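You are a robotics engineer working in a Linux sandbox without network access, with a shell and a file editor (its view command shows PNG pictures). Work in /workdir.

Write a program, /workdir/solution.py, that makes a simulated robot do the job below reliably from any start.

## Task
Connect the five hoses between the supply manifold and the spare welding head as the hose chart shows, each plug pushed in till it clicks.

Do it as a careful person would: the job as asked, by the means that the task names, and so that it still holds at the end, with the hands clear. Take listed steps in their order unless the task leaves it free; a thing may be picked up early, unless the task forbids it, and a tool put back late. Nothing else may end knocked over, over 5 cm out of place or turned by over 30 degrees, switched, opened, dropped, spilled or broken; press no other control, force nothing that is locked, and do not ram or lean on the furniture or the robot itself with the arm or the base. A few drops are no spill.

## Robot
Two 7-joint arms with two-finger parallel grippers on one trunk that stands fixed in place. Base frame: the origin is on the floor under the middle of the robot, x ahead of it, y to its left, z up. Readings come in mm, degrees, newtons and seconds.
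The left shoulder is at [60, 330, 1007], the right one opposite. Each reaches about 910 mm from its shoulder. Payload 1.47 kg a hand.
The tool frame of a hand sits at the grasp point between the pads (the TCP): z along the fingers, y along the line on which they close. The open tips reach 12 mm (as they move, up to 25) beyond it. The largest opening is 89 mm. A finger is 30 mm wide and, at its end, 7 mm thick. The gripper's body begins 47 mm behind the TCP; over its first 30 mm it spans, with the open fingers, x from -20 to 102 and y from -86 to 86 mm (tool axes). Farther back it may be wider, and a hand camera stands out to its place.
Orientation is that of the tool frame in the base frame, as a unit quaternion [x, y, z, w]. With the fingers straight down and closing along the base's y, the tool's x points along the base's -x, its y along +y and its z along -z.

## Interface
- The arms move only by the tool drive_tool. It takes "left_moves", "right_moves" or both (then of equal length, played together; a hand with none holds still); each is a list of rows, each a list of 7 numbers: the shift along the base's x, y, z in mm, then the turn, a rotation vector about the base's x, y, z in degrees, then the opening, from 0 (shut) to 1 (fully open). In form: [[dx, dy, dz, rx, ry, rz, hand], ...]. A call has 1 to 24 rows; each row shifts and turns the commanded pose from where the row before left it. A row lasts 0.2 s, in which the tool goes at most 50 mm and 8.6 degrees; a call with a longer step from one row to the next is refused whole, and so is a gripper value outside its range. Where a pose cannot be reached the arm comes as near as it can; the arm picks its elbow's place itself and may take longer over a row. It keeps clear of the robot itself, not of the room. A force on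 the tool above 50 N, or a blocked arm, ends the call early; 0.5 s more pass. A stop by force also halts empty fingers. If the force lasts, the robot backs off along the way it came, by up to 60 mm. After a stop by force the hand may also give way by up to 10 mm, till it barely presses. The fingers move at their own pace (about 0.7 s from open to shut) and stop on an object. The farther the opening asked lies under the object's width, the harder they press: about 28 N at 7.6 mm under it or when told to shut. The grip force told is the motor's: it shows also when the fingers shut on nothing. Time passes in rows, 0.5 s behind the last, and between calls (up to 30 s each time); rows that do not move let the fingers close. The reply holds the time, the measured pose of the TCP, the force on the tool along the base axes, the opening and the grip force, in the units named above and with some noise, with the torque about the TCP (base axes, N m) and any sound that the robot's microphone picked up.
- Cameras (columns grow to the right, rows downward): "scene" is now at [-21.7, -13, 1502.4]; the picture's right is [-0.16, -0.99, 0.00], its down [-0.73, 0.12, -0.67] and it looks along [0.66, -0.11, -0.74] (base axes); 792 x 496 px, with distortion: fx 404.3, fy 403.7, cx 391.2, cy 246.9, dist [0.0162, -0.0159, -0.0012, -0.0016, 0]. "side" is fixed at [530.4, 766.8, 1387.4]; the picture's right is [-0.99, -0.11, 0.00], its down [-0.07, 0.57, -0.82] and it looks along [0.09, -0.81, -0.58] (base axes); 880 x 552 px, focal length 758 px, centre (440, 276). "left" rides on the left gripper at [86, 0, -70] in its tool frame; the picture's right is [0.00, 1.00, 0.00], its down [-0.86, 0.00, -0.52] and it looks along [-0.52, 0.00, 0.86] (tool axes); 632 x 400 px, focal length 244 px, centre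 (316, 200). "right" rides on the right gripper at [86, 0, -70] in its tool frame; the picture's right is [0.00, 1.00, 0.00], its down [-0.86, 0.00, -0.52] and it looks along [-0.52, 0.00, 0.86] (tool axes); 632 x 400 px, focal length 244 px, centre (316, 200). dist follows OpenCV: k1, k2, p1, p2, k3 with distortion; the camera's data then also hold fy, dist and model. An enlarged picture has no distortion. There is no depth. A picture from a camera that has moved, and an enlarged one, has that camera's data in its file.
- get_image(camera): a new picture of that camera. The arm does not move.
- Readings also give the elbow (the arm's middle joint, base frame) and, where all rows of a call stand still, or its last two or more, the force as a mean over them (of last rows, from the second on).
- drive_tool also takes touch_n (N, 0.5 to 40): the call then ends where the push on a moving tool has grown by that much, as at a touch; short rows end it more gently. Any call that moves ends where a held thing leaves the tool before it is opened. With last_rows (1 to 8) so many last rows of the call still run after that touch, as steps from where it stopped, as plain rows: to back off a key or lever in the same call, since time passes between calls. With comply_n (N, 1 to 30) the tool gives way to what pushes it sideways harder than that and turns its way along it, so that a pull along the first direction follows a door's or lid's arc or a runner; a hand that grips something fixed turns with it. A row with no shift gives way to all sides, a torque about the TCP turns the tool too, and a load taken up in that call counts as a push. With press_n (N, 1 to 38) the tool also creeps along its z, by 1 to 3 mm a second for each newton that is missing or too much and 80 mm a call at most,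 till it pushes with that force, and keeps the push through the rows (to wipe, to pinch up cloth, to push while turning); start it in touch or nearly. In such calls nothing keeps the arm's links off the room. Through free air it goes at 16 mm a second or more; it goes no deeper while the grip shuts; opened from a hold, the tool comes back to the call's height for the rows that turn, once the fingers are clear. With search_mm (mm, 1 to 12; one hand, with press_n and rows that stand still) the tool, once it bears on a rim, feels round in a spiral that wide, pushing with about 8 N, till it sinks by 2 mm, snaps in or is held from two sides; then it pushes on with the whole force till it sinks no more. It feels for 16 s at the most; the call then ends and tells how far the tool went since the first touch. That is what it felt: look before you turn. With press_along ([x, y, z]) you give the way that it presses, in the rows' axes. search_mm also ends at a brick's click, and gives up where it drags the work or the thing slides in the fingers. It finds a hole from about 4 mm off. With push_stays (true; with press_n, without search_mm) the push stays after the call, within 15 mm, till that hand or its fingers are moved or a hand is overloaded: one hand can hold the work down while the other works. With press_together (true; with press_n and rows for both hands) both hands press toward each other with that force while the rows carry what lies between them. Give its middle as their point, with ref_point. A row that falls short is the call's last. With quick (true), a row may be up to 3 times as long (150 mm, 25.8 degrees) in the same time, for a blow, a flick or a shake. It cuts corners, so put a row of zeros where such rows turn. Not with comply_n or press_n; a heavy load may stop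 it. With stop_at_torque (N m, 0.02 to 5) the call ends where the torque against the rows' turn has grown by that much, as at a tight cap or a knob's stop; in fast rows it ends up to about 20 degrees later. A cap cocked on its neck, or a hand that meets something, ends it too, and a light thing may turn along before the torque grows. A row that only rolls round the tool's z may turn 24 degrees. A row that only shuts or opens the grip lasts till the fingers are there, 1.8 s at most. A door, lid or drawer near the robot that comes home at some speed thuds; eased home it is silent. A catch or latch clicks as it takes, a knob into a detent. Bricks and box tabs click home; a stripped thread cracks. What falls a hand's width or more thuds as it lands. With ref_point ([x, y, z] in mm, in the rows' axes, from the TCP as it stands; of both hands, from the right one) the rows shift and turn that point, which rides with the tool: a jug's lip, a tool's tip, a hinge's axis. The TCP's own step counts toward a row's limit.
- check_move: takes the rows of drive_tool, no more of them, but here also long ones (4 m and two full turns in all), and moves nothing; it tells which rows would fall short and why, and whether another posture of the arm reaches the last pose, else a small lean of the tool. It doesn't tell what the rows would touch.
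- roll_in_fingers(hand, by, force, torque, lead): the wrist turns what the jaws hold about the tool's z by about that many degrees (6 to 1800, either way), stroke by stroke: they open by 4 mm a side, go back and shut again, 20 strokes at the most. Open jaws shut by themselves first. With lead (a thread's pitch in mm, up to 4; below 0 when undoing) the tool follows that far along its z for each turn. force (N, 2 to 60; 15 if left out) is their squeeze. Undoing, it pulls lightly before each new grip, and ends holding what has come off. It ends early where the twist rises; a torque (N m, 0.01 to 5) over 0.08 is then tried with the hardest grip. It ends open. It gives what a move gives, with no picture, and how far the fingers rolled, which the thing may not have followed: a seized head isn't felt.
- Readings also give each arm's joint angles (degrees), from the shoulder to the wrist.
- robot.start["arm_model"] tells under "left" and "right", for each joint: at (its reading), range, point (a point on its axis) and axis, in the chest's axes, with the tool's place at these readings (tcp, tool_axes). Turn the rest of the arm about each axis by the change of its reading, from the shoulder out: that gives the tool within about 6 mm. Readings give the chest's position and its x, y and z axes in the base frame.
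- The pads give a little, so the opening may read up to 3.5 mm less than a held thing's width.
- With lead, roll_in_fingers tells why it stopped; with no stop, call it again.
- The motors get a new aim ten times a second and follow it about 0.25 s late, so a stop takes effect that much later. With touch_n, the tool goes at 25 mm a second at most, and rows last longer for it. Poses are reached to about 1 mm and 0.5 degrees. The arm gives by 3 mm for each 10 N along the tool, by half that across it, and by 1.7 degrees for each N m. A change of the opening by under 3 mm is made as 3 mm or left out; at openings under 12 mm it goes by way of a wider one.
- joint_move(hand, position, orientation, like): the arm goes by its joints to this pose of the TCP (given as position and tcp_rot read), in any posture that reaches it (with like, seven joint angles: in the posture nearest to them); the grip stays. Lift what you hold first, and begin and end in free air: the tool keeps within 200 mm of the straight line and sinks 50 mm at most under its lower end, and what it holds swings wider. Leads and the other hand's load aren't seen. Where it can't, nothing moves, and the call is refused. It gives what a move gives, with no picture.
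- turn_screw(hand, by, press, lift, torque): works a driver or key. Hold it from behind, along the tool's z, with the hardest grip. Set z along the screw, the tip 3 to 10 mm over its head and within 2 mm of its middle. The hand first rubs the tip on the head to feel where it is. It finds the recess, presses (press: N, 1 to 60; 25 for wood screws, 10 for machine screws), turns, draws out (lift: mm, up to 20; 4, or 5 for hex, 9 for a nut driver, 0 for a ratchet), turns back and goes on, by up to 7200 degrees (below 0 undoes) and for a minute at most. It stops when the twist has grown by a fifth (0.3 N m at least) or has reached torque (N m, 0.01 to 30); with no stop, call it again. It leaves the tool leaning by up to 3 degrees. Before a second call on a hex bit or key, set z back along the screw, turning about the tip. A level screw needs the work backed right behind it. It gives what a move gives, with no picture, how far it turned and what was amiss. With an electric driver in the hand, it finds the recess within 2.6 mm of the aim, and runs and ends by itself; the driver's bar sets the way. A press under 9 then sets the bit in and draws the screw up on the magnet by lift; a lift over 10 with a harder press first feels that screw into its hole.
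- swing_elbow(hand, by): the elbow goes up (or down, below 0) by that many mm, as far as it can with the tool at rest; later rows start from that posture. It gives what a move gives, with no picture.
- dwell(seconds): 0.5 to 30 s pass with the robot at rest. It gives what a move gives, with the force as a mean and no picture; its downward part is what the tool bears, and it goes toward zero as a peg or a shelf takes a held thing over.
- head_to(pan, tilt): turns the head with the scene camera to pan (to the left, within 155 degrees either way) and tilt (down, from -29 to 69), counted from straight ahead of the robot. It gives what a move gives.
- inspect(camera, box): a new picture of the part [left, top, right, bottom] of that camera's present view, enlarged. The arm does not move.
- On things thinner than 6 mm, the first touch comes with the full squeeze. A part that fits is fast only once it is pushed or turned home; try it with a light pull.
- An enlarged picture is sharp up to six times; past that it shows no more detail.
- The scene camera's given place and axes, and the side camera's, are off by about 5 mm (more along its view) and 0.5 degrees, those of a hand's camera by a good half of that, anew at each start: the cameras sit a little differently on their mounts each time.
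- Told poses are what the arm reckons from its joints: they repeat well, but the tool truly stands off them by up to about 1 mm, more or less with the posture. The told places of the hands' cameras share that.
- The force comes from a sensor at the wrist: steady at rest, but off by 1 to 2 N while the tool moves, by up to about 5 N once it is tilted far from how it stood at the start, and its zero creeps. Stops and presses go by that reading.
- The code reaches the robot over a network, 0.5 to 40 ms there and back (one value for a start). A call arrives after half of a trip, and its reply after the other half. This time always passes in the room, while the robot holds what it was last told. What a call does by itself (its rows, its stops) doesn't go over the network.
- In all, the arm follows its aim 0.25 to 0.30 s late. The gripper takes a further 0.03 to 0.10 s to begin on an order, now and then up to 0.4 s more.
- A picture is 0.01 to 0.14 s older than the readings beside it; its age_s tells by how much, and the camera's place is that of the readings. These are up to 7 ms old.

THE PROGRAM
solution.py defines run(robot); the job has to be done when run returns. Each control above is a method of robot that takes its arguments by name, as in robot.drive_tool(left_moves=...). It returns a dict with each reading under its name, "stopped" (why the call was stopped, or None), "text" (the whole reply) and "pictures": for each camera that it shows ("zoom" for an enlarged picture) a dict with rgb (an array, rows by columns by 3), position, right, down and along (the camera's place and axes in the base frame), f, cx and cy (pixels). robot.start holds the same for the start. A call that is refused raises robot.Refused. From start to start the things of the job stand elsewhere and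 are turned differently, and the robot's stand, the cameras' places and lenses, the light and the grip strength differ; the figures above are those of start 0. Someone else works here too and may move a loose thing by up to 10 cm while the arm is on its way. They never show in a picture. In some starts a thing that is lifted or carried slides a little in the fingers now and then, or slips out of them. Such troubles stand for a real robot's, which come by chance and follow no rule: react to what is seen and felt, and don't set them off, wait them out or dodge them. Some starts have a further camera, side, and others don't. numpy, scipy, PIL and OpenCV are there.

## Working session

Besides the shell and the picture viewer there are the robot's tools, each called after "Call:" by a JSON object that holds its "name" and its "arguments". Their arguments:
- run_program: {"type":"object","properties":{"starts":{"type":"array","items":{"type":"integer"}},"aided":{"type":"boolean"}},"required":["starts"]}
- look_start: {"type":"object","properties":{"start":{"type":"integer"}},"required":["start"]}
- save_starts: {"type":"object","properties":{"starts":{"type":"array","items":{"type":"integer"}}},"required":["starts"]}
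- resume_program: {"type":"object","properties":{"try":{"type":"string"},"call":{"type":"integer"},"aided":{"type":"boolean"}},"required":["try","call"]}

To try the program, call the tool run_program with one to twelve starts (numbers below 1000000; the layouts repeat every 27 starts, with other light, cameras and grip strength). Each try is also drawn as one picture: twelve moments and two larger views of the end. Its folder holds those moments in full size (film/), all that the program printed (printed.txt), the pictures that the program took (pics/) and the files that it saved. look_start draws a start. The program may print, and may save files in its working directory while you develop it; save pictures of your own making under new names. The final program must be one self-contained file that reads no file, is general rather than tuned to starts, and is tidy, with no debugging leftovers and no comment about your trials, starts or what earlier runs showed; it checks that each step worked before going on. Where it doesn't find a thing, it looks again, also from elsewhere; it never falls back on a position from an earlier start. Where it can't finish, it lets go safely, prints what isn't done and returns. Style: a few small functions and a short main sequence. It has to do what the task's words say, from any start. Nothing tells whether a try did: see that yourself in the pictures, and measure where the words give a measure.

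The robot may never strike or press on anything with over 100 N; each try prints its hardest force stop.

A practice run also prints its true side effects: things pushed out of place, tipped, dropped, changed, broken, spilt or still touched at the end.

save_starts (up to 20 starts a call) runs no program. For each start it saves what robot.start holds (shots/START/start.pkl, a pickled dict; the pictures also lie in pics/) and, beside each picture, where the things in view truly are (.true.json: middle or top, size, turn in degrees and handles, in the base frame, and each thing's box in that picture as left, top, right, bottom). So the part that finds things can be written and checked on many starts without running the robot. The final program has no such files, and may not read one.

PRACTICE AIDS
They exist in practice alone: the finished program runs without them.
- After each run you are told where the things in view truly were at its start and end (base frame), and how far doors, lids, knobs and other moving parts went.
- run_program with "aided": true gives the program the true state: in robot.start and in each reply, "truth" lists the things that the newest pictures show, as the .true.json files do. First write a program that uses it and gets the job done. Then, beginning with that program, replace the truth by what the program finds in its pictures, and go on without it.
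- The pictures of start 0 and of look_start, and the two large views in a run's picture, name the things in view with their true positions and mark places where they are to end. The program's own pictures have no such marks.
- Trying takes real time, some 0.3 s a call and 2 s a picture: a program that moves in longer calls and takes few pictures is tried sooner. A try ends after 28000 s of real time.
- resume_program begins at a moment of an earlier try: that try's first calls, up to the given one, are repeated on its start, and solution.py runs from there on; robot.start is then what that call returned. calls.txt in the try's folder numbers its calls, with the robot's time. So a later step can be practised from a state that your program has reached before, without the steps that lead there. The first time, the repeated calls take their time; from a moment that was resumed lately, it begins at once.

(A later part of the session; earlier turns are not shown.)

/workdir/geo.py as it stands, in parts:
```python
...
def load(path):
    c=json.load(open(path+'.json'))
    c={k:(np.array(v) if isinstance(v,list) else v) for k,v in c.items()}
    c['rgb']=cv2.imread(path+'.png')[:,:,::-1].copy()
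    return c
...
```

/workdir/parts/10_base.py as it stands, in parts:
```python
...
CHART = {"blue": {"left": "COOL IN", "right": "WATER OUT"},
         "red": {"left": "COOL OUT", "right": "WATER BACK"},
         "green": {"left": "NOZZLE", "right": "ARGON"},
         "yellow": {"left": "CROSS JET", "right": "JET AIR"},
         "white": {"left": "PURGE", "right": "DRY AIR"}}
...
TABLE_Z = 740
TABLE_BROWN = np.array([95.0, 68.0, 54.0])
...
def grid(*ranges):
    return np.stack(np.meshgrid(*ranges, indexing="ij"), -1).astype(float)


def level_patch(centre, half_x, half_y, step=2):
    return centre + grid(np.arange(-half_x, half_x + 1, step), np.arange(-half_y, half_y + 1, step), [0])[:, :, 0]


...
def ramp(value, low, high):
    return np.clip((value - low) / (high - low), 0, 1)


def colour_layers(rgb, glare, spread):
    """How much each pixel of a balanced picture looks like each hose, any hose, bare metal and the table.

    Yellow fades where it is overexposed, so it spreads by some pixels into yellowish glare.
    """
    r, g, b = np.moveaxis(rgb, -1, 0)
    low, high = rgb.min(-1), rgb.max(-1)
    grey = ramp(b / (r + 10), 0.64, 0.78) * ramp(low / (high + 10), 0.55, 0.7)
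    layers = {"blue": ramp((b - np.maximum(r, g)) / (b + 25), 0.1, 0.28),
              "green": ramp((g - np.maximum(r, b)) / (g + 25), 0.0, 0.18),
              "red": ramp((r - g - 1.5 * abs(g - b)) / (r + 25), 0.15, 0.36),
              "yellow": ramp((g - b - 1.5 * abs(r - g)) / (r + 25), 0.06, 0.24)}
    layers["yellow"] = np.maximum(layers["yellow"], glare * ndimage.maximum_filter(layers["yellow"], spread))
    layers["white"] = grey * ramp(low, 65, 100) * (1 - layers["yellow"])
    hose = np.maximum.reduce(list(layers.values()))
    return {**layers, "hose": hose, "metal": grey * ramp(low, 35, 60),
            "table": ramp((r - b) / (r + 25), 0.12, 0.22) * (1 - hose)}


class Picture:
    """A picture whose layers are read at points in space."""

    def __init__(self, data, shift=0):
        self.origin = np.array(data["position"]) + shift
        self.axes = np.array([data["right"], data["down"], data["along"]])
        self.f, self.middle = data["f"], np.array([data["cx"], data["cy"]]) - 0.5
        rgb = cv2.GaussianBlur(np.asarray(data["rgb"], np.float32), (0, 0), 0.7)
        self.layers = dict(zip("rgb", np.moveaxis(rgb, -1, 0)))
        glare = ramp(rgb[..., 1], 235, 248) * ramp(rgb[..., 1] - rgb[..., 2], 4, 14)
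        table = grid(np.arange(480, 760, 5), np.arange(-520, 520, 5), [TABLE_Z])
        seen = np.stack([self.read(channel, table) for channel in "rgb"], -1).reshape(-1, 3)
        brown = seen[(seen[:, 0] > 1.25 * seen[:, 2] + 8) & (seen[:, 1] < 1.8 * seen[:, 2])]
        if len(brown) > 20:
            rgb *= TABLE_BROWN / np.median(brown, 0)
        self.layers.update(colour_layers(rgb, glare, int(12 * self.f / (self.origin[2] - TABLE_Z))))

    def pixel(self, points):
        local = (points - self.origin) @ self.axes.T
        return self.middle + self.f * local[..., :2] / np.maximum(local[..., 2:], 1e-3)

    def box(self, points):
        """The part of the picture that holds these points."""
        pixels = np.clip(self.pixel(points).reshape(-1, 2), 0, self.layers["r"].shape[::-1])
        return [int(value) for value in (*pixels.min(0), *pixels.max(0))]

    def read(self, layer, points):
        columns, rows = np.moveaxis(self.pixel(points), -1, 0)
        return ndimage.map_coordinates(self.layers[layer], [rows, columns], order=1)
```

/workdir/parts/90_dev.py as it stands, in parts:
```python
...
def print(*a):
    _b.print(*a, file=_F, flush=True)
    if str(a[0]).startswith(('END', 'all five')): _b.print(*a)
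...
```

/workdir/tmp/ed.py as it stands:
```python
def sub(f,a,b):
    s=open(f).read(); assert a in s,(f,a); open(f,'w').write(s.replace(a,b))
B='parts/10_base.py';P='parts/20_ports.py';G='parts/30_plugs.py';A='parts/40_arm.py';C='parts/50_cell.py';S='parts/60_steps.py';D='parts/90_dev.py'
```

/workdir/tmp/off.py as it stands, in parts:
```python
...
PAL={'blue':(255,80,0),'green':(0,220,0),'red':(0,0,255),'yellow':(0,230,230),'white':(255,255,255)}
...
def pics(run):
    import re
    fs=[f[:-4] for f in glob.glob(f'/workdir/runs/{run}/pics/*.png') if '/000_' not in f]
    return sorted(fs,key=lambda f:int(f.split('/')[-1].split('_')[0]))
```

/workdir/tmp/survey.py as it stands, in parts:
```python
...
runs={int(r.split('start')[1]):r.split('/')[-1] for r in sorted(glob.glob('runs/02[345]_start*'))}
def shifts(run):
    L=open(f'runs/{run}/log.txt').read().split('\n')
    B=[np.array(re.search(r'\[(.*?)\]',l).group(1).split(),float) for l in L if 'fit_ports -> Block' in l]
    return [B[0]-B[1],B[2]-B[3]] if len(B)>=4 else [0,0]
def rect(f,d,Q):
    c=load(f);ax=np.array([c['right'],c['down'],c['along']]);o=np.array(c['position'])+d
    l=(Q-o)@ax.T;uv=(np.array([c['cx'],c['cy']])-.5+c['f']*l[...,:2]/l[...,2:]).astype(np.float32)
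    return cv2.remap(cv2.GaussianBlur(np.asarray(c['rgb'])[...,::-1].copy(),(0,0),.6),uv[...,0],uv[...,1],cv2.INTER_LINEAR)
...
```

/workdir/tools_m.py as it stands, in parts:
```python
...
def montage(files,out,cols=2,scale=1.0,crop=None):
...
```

```bash
cd /workdir && grep -n 'def colour_layers\|class Picture' parts/*.py && python3 - <<'EOF'
exec(open('tmp/ed.py').read())
s=open(B).read()
a=s.index('def colour_layers');b=s.index('class Picture')
s=s[:a]+'''def colour_layers(raw, balance, spread):
    """How much each pixel looks like each hose, any hose, bare metal and the table.

    Colours fade where they are overexposed, so they spread by some pixels into glare.
    """
    rgb = raw * balance
    r, g, b = np.moveaxis(rgb, -1, 0)
    low, high = rgb.min(-1), rgb.max(-1)
    grey = ramp(b / (r + 10), 0.64, 0.78) * ramp(low / (high + 10), 0.55, 0.7)
    layers = {"blue": ramp((b - np.maximum(r, g)) / (b + 25), 0.1, 0.28),
              "green": ramp((g - np.maximum(r, b)) / (g + 25), 0.0, 0.18),
              "red": ramp((r - g - 1.5 * abs(g - b)) / (r + 25), 0.15, 0.36),
              "yellow": ramp((g - b - 1.5 * abs(r - g)) / (r + 25), 0.06, 0.24)}
    pale_yellow = ramp(raw[..., :2].min(-1), 232, 246) * ramp(raw[..., 1] - raw[..., 2], 4, 14)
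    layers["yellow"] = np.maximum(layers["yellow"], pale_yellow * ndimage.maximum_filter(layers["yellow"], spread))
    for colour, channel in (("yellow", 1), ("blue", 2)):
        layers[colour] = np.maximum(layers[colour], ramp(raw[..., channel], 235, 248) * ndimage.grey_closing(layers[colour], spread))
    layers["white"] = grey * ramp(low, 65, 100) * (1 - layers["yellow"])
    hose = np.maximum.reduce(list(layers.values()))
    return {**layers, "hose": hose, "metal": grey * ramp(low, 35, 60),
            "table": ramp((r - b) / (r + 25), 0.12, 0.22) * (1 - hose)}


'''+s[b:]
s=s.replace('''        glare = ramp(rgb[..., 1], 235, 248) * ramp(rgb[..., 1] - rgb[..., 2], 4, 14)
''','')
s=s.replace('''        if len(brown) > 20:
            rgb *= TABLE_BROWN / np.median(brown, 0)
        self.layers.update(colour_layers(rgb, glare, int(12 * self.f / (self.origin[2] - TABLE_Z))))
''','''        balance = TABLE_BROWN / np.median(brown, 0) if len(brown) > 20 else 1
        self.layers.update(colour_layers(rgb, np.float32(balance), int(12 * self.f / (self.origin[2] - TABLE_Z))))
''')
open(B,'w').write(s)
EOF
cat > tmp/t3.py <<'EOF'
import sys;sys.path.insert(0,'/workdir/tmp')
from survey import *
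T=[]
P=grid(np.arange(850,450,-1),np.arange(400,-500,-1),[745])[:,:,0];h=400
for s in map(int,sys.argv[1:]):
    fs=pics(runs[s]);sh=shifts(runs[s]); sc=[Picture(load(f),d) for f,d in zip(fs[9:11],sh)]
    T.append(np.hstack([rect(fs[9],sh[0],P[:,:h]),rect(fs[10],sh[1],P[:,h:])]))
    T.append(np.hstack([np.clip(sum(p.read(k,Q)[...,None]*np.array(v) for k,v in PAL.items()),0,255).astype(np.uint8) for p,Q in zip(sc,(P[:,:h],P[:,h:]))]))
montage(T,'tmp/a.png',2)
EOF
python3 tmp/t3.py 19 21 22
```

```text
parts/10_base.py:162:def colour_layers(rgb, glare, spread):
parts/10_base.py:181:class Picture:
```

View /workdir/tmp/a.png

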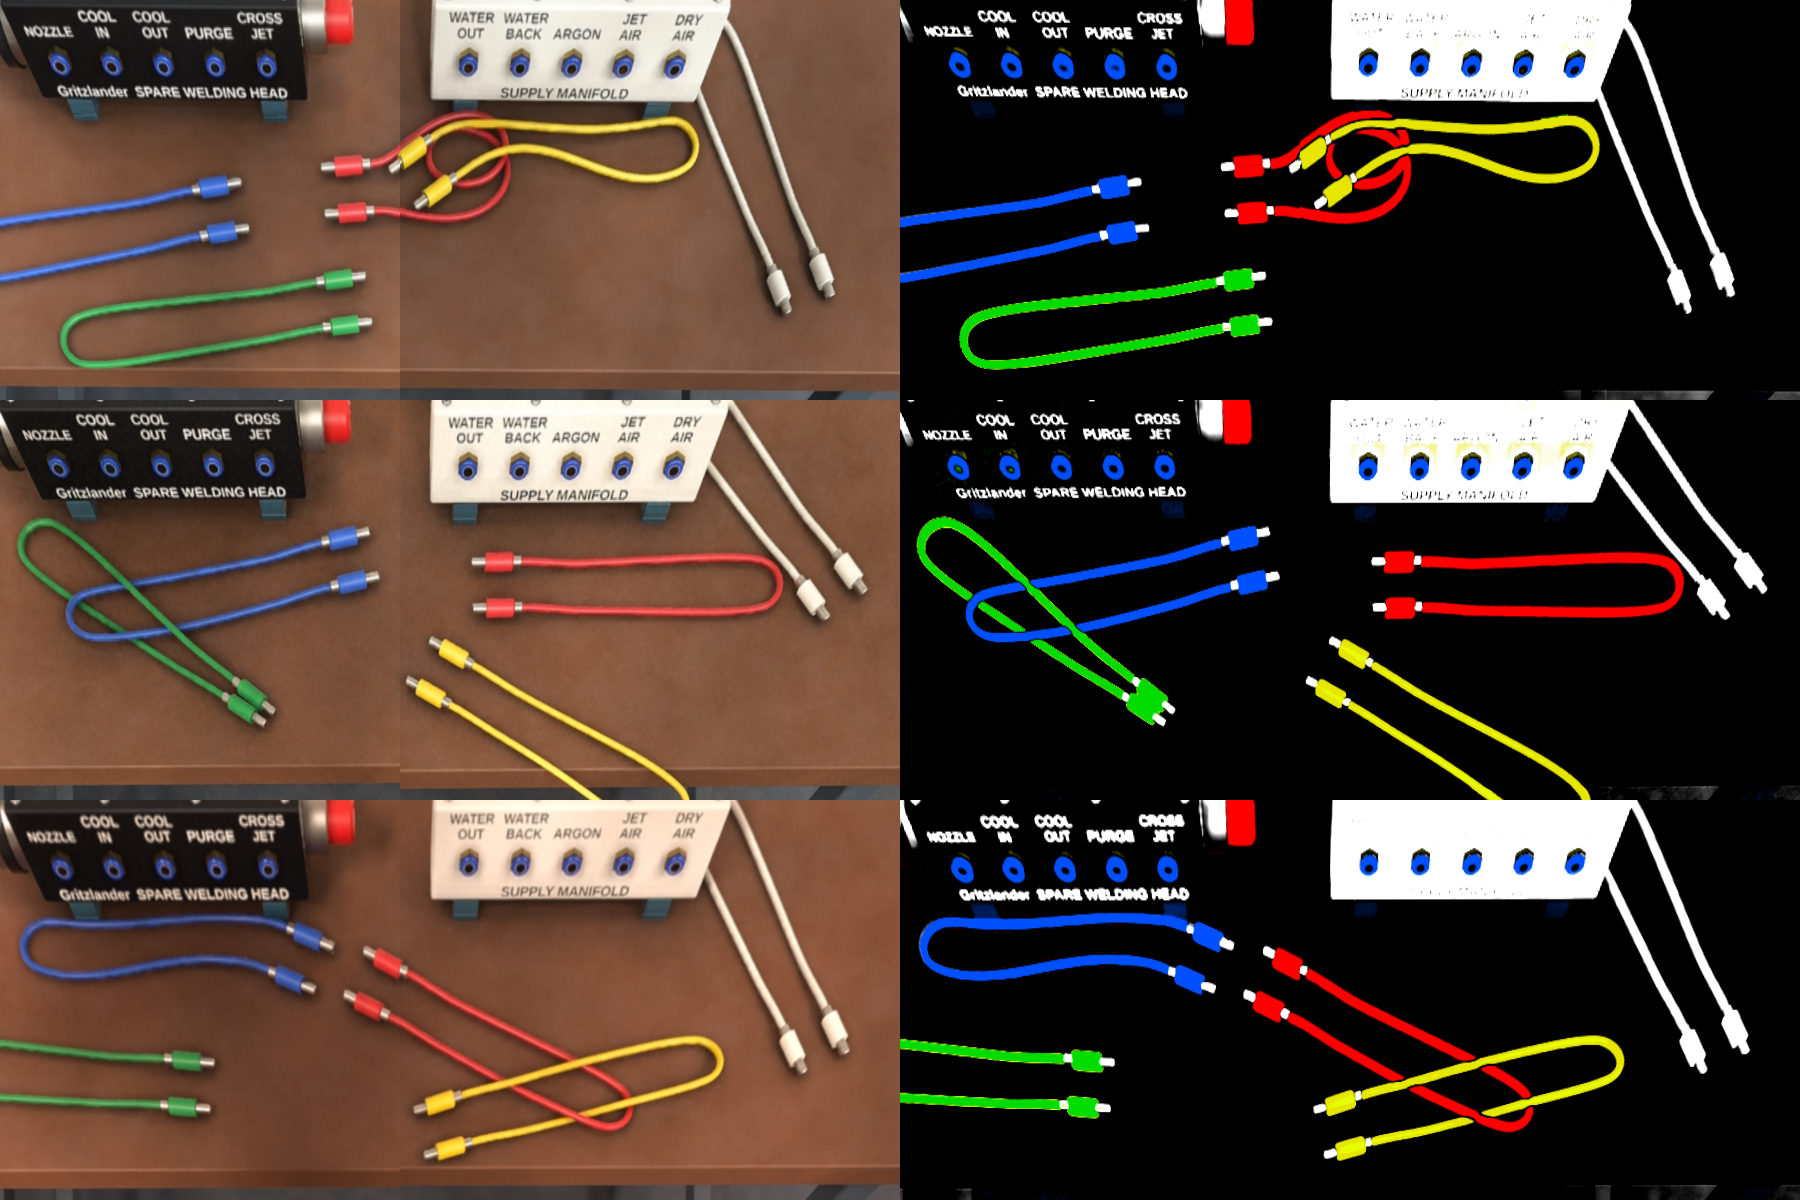

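```bash
cd /workdir && cat > tmp/cover.py <<'EOF'
import sys;sys.path.insert(0,'/workdir/tmp')
from survey import *
import time
area = level_patch(np.array([660, 0, TABLE_Z+5]), 220, 560)
def hose_pieces(pictures, colour, points):
    labels = ndimage.label(np.max([picture.read(colour, points) for picture in pictures], 0) > 0.6)[0]
    long = [False] + [max(labels[box].shape) > 19 for box in ndimage.find_objects(labels)]
    return labels * np.array(long)[labels]
def cuts(upper, lower):
    return max(0,len(np.unique(lower[ndimage.maximum_filter(upper, 7) > 0]))-2)
out=[]
for s in range(27):
    fs=pics(runs[s]);sh=shifts(runs[s]); sc=[Picture(load(f),d) for f,d in zip(fs[9:11],sh)]
    o=[]
    L={c:hose_pieces(sc,c,area) for c in CHART}
    for i,a in enumerate(CHART):
        for b in list(CHART)[:i]:
            u,v=cuts(L[a],L[b]),cuts(L[b],L[a])
            if u or v: o.append(f'{a[0]}/{b[0]} {u}:{v}' if u>=v else f'{b[0]}/{a[0]} {v}:{u}')
    print(s,' '.join(o),end=' | ')
EOF
python3 tmp/cover.py; python3 tmp/survey.py 0 27
```

```text
0 b/g 2:0 w/r 1:1 | 1  | 2 g/b 4:0 w/y 1:1 | 3 w/r 1:1 | 4 b/g 1:0 | 5  | 6  | 7 g/b 1:0 | 8 b/g 1:0 b/w 1:0 | 9 y/r 1:0 | 10  | 11  | 12  | 13  | 14 b/g 3:1 w/r 1:1 | 15 r/y 1:0 | 16 b/g 2:0 r/y 2:0 | 17 g/b 2:0 r/w 5:1 | 18  | 19 y/r 2:0 | 20 g/b 2:0 y/r 2:0 | 21 g/b 2:2 w/r 1:1 | 22 y/r 3:1 | 23 r/y 1:0 | 24  | 25 y/r 2:0 | 26 b/g 2:0 | 
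```

View /workdir/tmp/a.png

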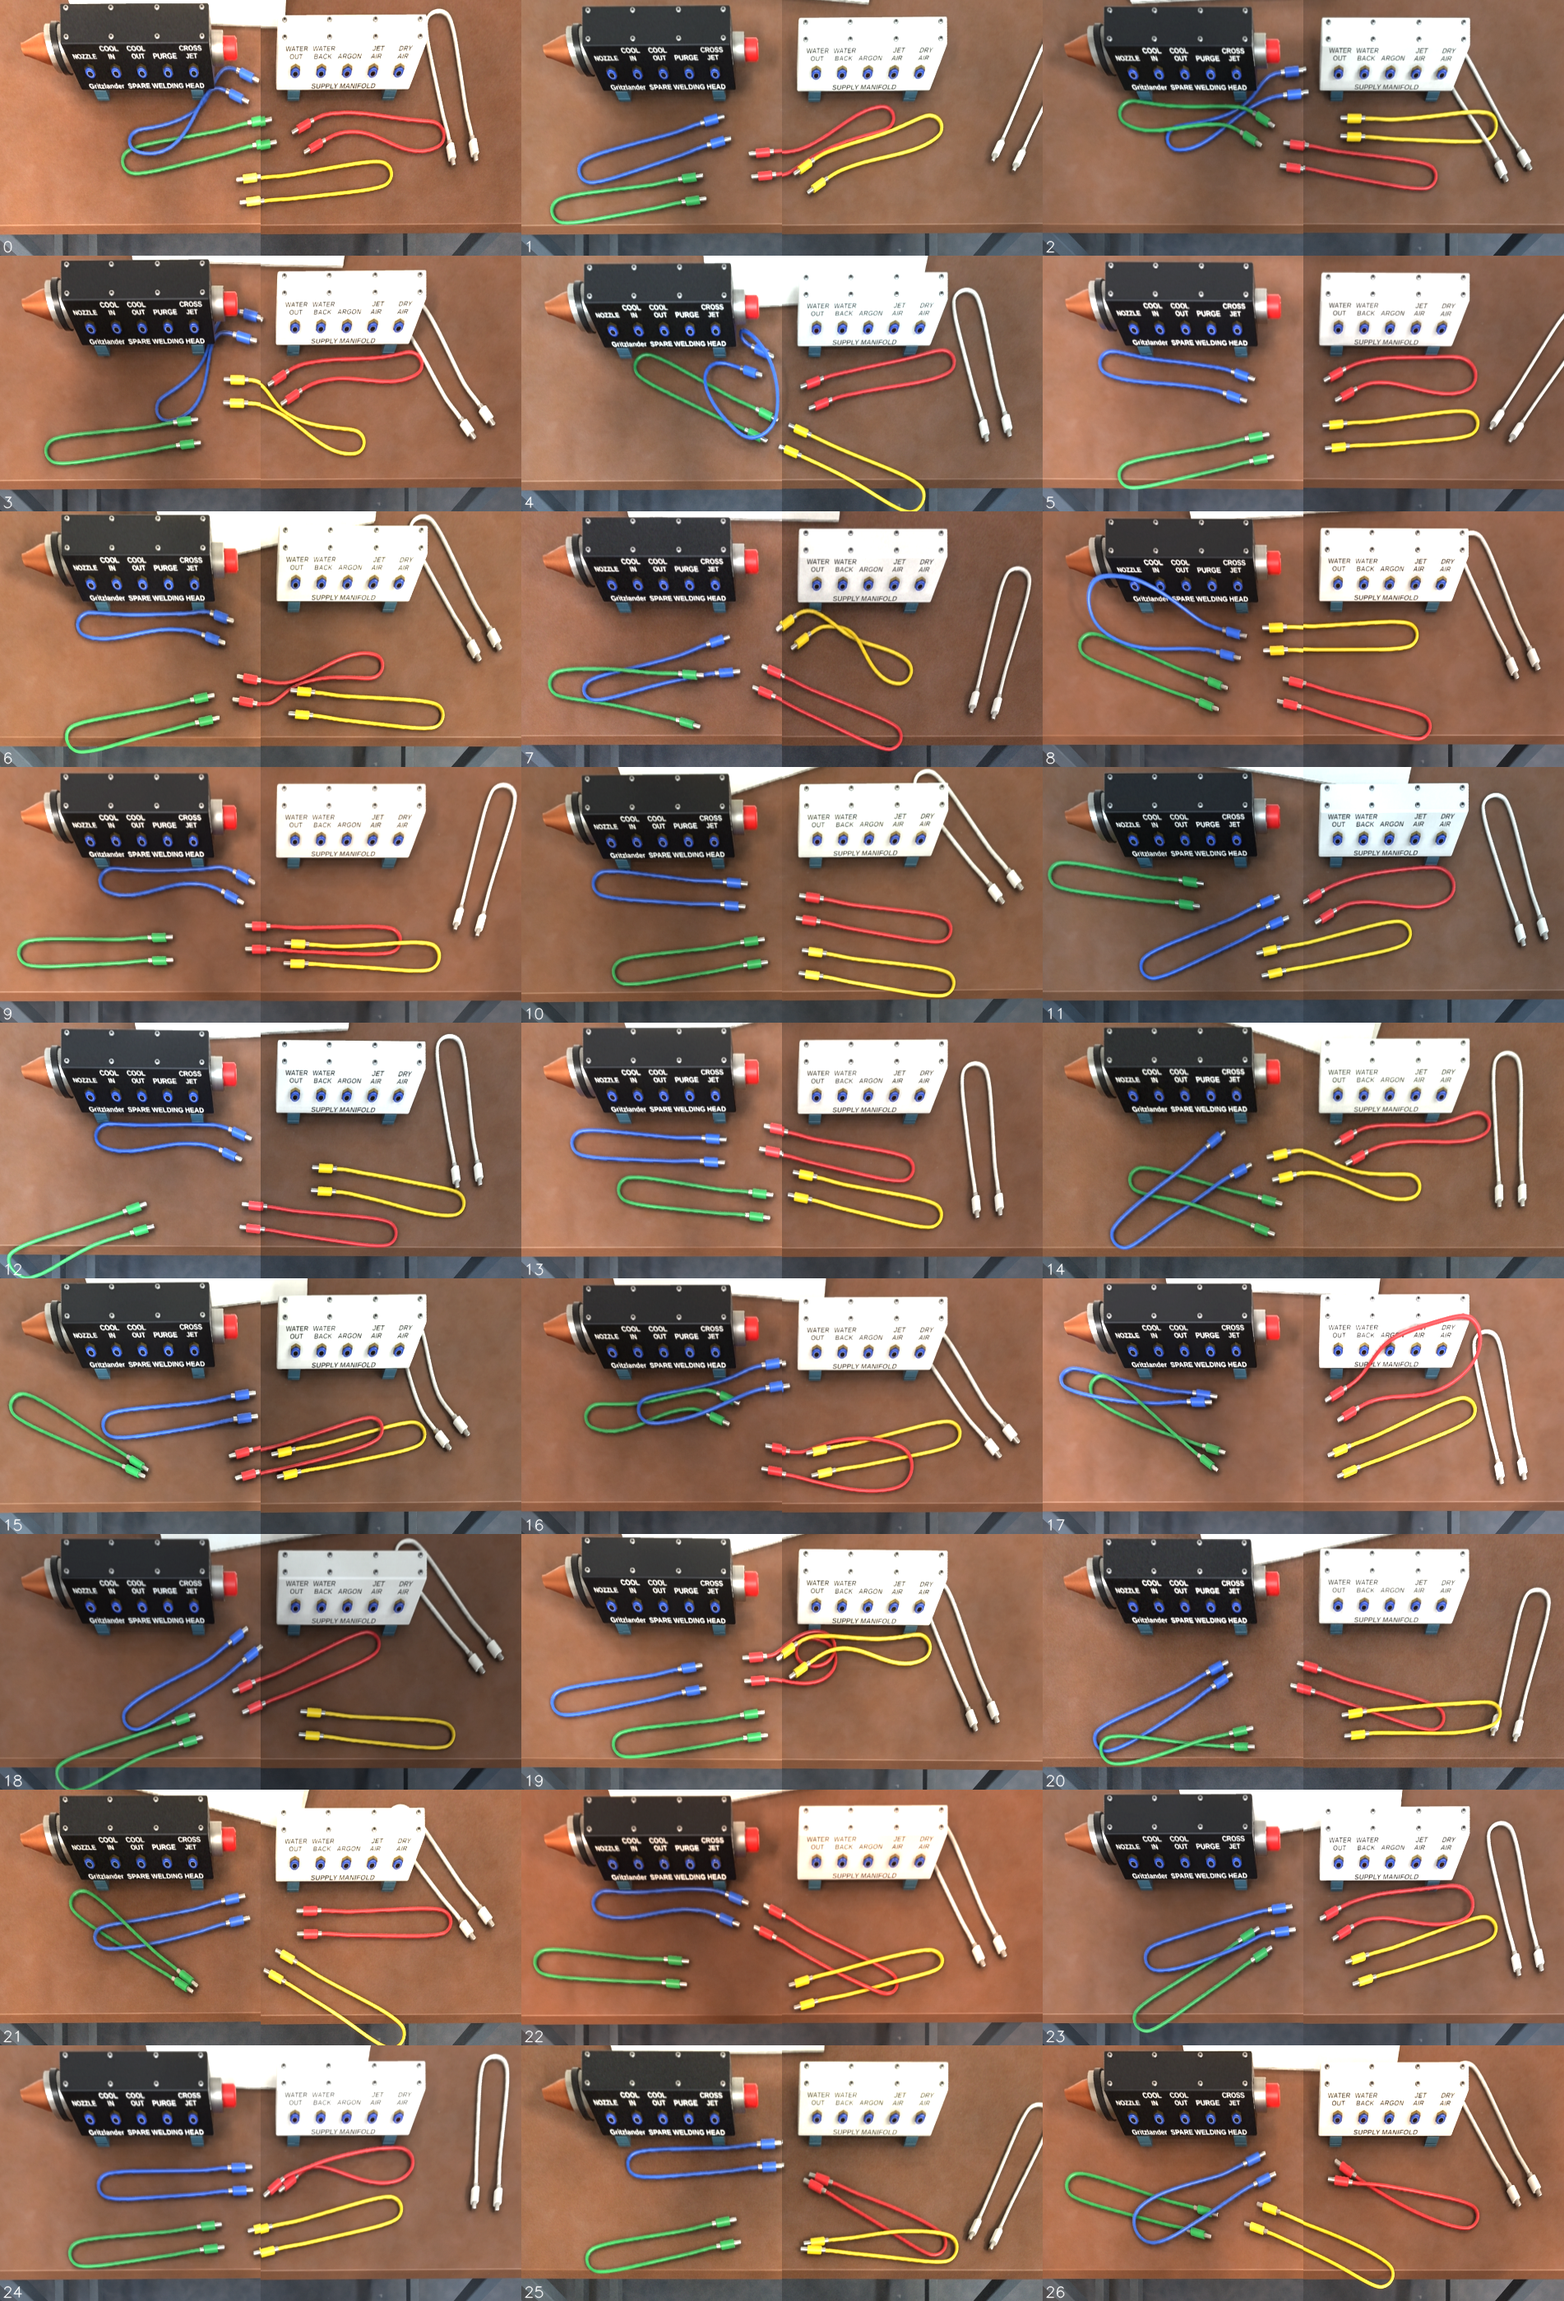

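```bash
cd /workdir && for s in 0 5 10 13; do grep -B1 -A7 'recheck_plug ->' runs/027_start$s/log.txt | grep 'ERR\|recheck\| T9 \| P12 \|setback' | sed -e 's/.*fit_sleeve.* \([01]\.[0-9]*\)) ERR/ s\1 E/; s/ tilt.*//; s/.*recheck_plug -> Plug(/ H/; s/ yaw.*pitch/ p/; s/.* \([lr]\) n14 .*T9 -> \(\[[^]]*\]\) F\(\[[^]]*\]\).*/ \1 T9 \2 F\3/; s/.*P12.*/ SEARCH/' | tr -s ' ' | tr '\n' ' ' | sed 's/  s\([01]\)/\n s\1/g' ; done | cut -c1-170; grep -B1 'not seen in the fingers' runs/027_start*/log.txt | grep ERR | cut -c1-170
```

```text
 s1.00 E [ 0.1 -0.5 -1.3]  H[ 4.1 0.2 22. ] p12.0 1.00)   l T9 [697.5, 220.3, 817.9] F[0.1, -0.5, 0.2]
 s1.00 E [-1.1 -0.7 -2.3]  H[ 1.5 0.3 23.1] p12.0 1.00)   r T9 [699.2, -112.4, 817.9] F[0.3, 0.5, -1.3]
 s0.92 E [-0.7 0.6 -1.9]  H[ 0.6 -0.3 24.1] p12.1 0.92)   l T9 [700.2, 124.2, 818.8] F[0.3, -0.6, -2.5]
 s0.83 E [-1.6 -1. -2.7]  H[-1.8 -0.1 22.4] p12.2 0.83)   r T9 [702.0, -208.9, 817.9] F[0.0, 0.2, -2.0]
 s0.83 E [-0.9 0.1 -2.7]  H[ 2. -0. 23.5] p13.5 0.83)   l T9 [690.3, 316.2, 820.1] F[0.0, -0.6, 0.0]  SEARCH
 s0.79 E [ 6.9 0.6 -15.6]  H[-0.1 -1. 18.4] p12.0 0.79)   r T9 [705.3, -161.4, 816.2] F[-2.0, 0.5, 1.6]
 s1.00 E [-0. -0.2 -1.4]  H[ 4.7 -0.1 22.8] p11.5 1.00)   l T9 [696.6, 315.9, 817.5] F[0.0, -0.7, -0.3]
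 s0.88 E [ -6.2 -1. -13.1]  H[-8.8 -0.2 24.4] p11.9 0.88)   r T9 [703.0, -160.4, 823.4] F[-0.6, 0.9, 0.9]  SEARCH setback: the right hand did not arrive (out of reach)  s
 s0.88 E [ 5.5 -0.2 -6.4]  H[ 4. -0.9 20.7] p12.0 0.88)   r T9 [695.4, -64.8, 816.2] F[-0.2, -0.1, -0.4]
 s1.00 E [-1.1 -0.9 -2.4]  H[ 4.2 0.5 24.3] p11.7 1.00)   l T9 [688.5, 268.4, 820.3] F[-0.7, 0.0, 0.1]  SEARCH
 s1.00 E [-0.6 -0.4 -1.9]  H[ 4.3 0.2 22.8] p12.0 1.00)   l T9 [696.1, 268.1, 817.3] F[-0.2, 0.1, -2.4]
 s0.75 E [-3. -1.6 -8.9]  H[-6.6 0.6 23.5] p12.1 0.75)   r T9 [696.9, -63.0, 820.8] F[-1.1, 0.3, 0.1]  SEARCH
 s1.00 E [-0.7 -0.5 -2.2]  H[ 4.8 0.2 22.9] p11.8 1.00)   l T9 [696.2, 267.8, 817.8] F[-8.4, 0.2, -0.6]
 s0.71 E [-0.9 -1.4 -1.6]  H[-0.9 0.7 18.3] p11.6 0.71)   r T9 [700.9, -64.4, 814.4] F[3.0, 0.9, -1.9]
 s0.92 E [-3.4 0.1 -0.3]  H[ 3.6 -0. 25.1] p12.3 0.92)   l T9 [692.1, 124.3, 821.1] F[2.9, -0.6, -1.0]
 s0.71 E [-1.1 -1.2 -2.4]  H[ 0.2 0.4 20. ] p11.7 0.71)   r T9 [700.5, -208.5, 815.8] F[-8.9, 0.0, 0.1]
 s0.83 E [-0.6 -0.8 -2.6]  H[ 1.7 0.6 22.2] p12.0 0.83)   l T9 [699.0, 219.9, 817.3] F[0.4, -0.5, -2.2]
 s1.00 E [-0.2 -0.9 -0.8]  H[ 5. 0.5 23. ] p11.2 1.00)   r T9 [689.5, -112.1, 819.6] F[-0.5, -0.4, 0.3]  SEARCH
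 s1.00 E [-1.8 0.3 -3.5]  H[ 2.5 0. 23.8] p12.4 1.00)   l T9 [689.2, 315.5, 820.0] F[-1.4, -0.5, 0.0]  SEARCH
 s0.62 E [-2.3 -0.5 -4.5]  H[ 1.9 0.2 22.8] p11.7 0.62)   l T9 [689.6, 315.6, 820.0] F[-0.7, 0.1, -0.5]  SEARCH
 s0.88 E [-0.8 -0.7 -2. ]  H[ 1.2 0.6 19.6] p11.9 0.88)   r T9 [698.6, -160.4, 814.9] F[2.7, 0.6, -3.6]  s0.71 E [-1. 1. -3.5]  H[-0.7 0.1 19. ] p12.0 0.71)   l T9 [702.4
 s0.92 E [ 0.2 -1.2 -0.3]  H[ 2.9 0.2 26.9] p24.9 0.92)   r T9 [692.7, -112.4, 821.1] F[-1.2, 1.0, 0.1]
 s1.00 E [-0.3 1.9 -3.7]  H[ 2.8 -0.1 20.5] p12.0 1.00)   l T9 [697.1, 125.4, 814.2] F[4.1, 0.3, -1.6]
 s0.79 E [ -5.6 -1. -11.2]  H[-8. -0.1 27.3] p11.9 0.79)   r T9 [702.6, -209.4, 826.6] F[-1.1, 1.0, 0.0]  SEARCH
 s0.96 E [-3.2 -0.3 -6.8]  H[-5.1 0. 22.6] p11.9 0.96)   r T9 [694.7, -208.3, 822.0] F[-2.0, 0.3, 0.1]  SEARCH
 s0.83 E [-0.1 1.2 -2.2]  H[ 5.2 0.1 16.1] p33.4 0.83)   l T9 [691.3, 269.5, 806.3] F[4.9, 0.0, -1.7]
 s1.00 E [ 0.3 -1.2 -1.2]  H[ 5.2 0.4 24.8] p12.0 1.00)   r T9 [695.9, -64.1, 820.2] F[-8.8, -1.3, 0.1]
 s0.71 E [-0.6 1.4 -3.6]  H[ 0.4 -0.1 21.6] p12.1 0.71)   l T9 [700.5, 316.7, 815.3] F[0.5, -0.3, -2.9]
 s0.96 E [ 0.5 -1.3 -0.8]  H[ 2.5 0.1 24.2] p11.5 0.96)   r T9 [698.9, -160.3, 820.6] F[-9.2, -1.0, -0.3]
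 s0.71 E [-4.2 1.6 -8. ]  H[-0.2 -0.1 23.4] p11.9 0.71)   l T9 [689.6, 172.6, 817.5] F[0.1, 0.1, 0.0]  SEARCH
 s0.92 E [-1.3 -0.9 -4.1]  H[-0.6 0.1 26.2] p12.0 0.92)   r T9 [691.9, -256.2, 823.3] F[-1.5, 0.5, -0.2]  SEARCH  s0.75 E [ 22.7 1.9 -28.2]  H[ 6. -1.4 26.4] p12.1 0.75) 
 s1.00 E [-0.1 -0.2 -1.8]  H[ 5.3 0.9 23.7] p12.0 1.00)   r T9 [694.1, -112.1, 818.3] F[3.1, 0.4, -1.0]
 s1.00 E [-0.5 0.5 -1.6]  H[ 4.3 -0.1 23.4] p12.2 1.00)   l T9 [694.8, 268.1, 818.3] F[2.8, 0.6, -2.5]
 s1.00 E [-0.7 0.1 -1.1]  H[ 1.5 0.1 26.9] p11.9 1.00)   r T9 [691.7, -62.9, 822.0] F[0.1, 0.1, -0.1]  SEARCH
 s0.71 E [-0.2 -0.3 -0.3]  H[ 2.5 0.1 19.2] p12.3 0.71)   l T9 [692.0, 219.6, 815.2] F[-0.7, 0.1, 0.7]  SEARCH
 s1.00 E [ 0.2 0.5 -1.4]  H[ 5. -0.3 22.9] p15.3 1.00)   r T9 [688.8, -112.1, 817.9] F[0.5, 0.8, 0.6]  SEARCH
 s0.83 E [-1.1 -0.2 -1.5]  H[ 0.4 0.2 22. ] p12.2 0.83)   l T9 [698.4, 124.0, 818.2] F[3.0, 0.5, -0.9]
 s0.79 E [ -5. -0.2 -12. ]  H[-7.2 0.2 27.5] p11.7 0.79)   r T9 [693.9, -207.5, 824.8] F[-0.6, 0.7, 0.1]  SEARCH
 s0.88 E [ -5.5 -0. -12.1]  H[-7.7 0. 27.8] p11.7 0.88)   r T9 [694.1, -207.5, 825.2] F[-0.2, 0.1, -0.1]  SEARCH
 s0.83 E [ -5.7 -0.1 -11.5]  H[-7.2 0.1 27.2] p11.7 0.83)   r T9 [694.2, -207.0, 824.0] F[-0.4, 0.6, 0.0]  SEARCH setback: the yellow plug does not find its port
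 s0.96 E [-0.3 0.5 -1.9]  H[ 2.1 0.1 22.6] p12.0 0.96)   l T9 [698.7, 123.6, 817.9] F[-0.9, 0.8, 0.3]
 s0.88 E [-4.3 0.5 -8.2]  H[-5.5 0.1 26.3] p12.0 0.88)   r T9 [694.4, -207.9, 823.5] F[-0.3, 0.6, 0.1]  SEARCH 
runs/027_start5/log.txt-  #154 t418 fit_sleeve -> Plug([675.1 -64.6 799.2] yaw-0.5 pitch0.0 0.42) ERR [-0.9 -0.6 -0.8] tilt 88
runs/027_start5/log.txt-  #508 t1431 fit_sleeve -> Plug([ 670.8 -160.7  796.7] yaw-0.4 pitch0.2 0.42) ERR [-1.2 -0.7 -2.3] tilt 91
```

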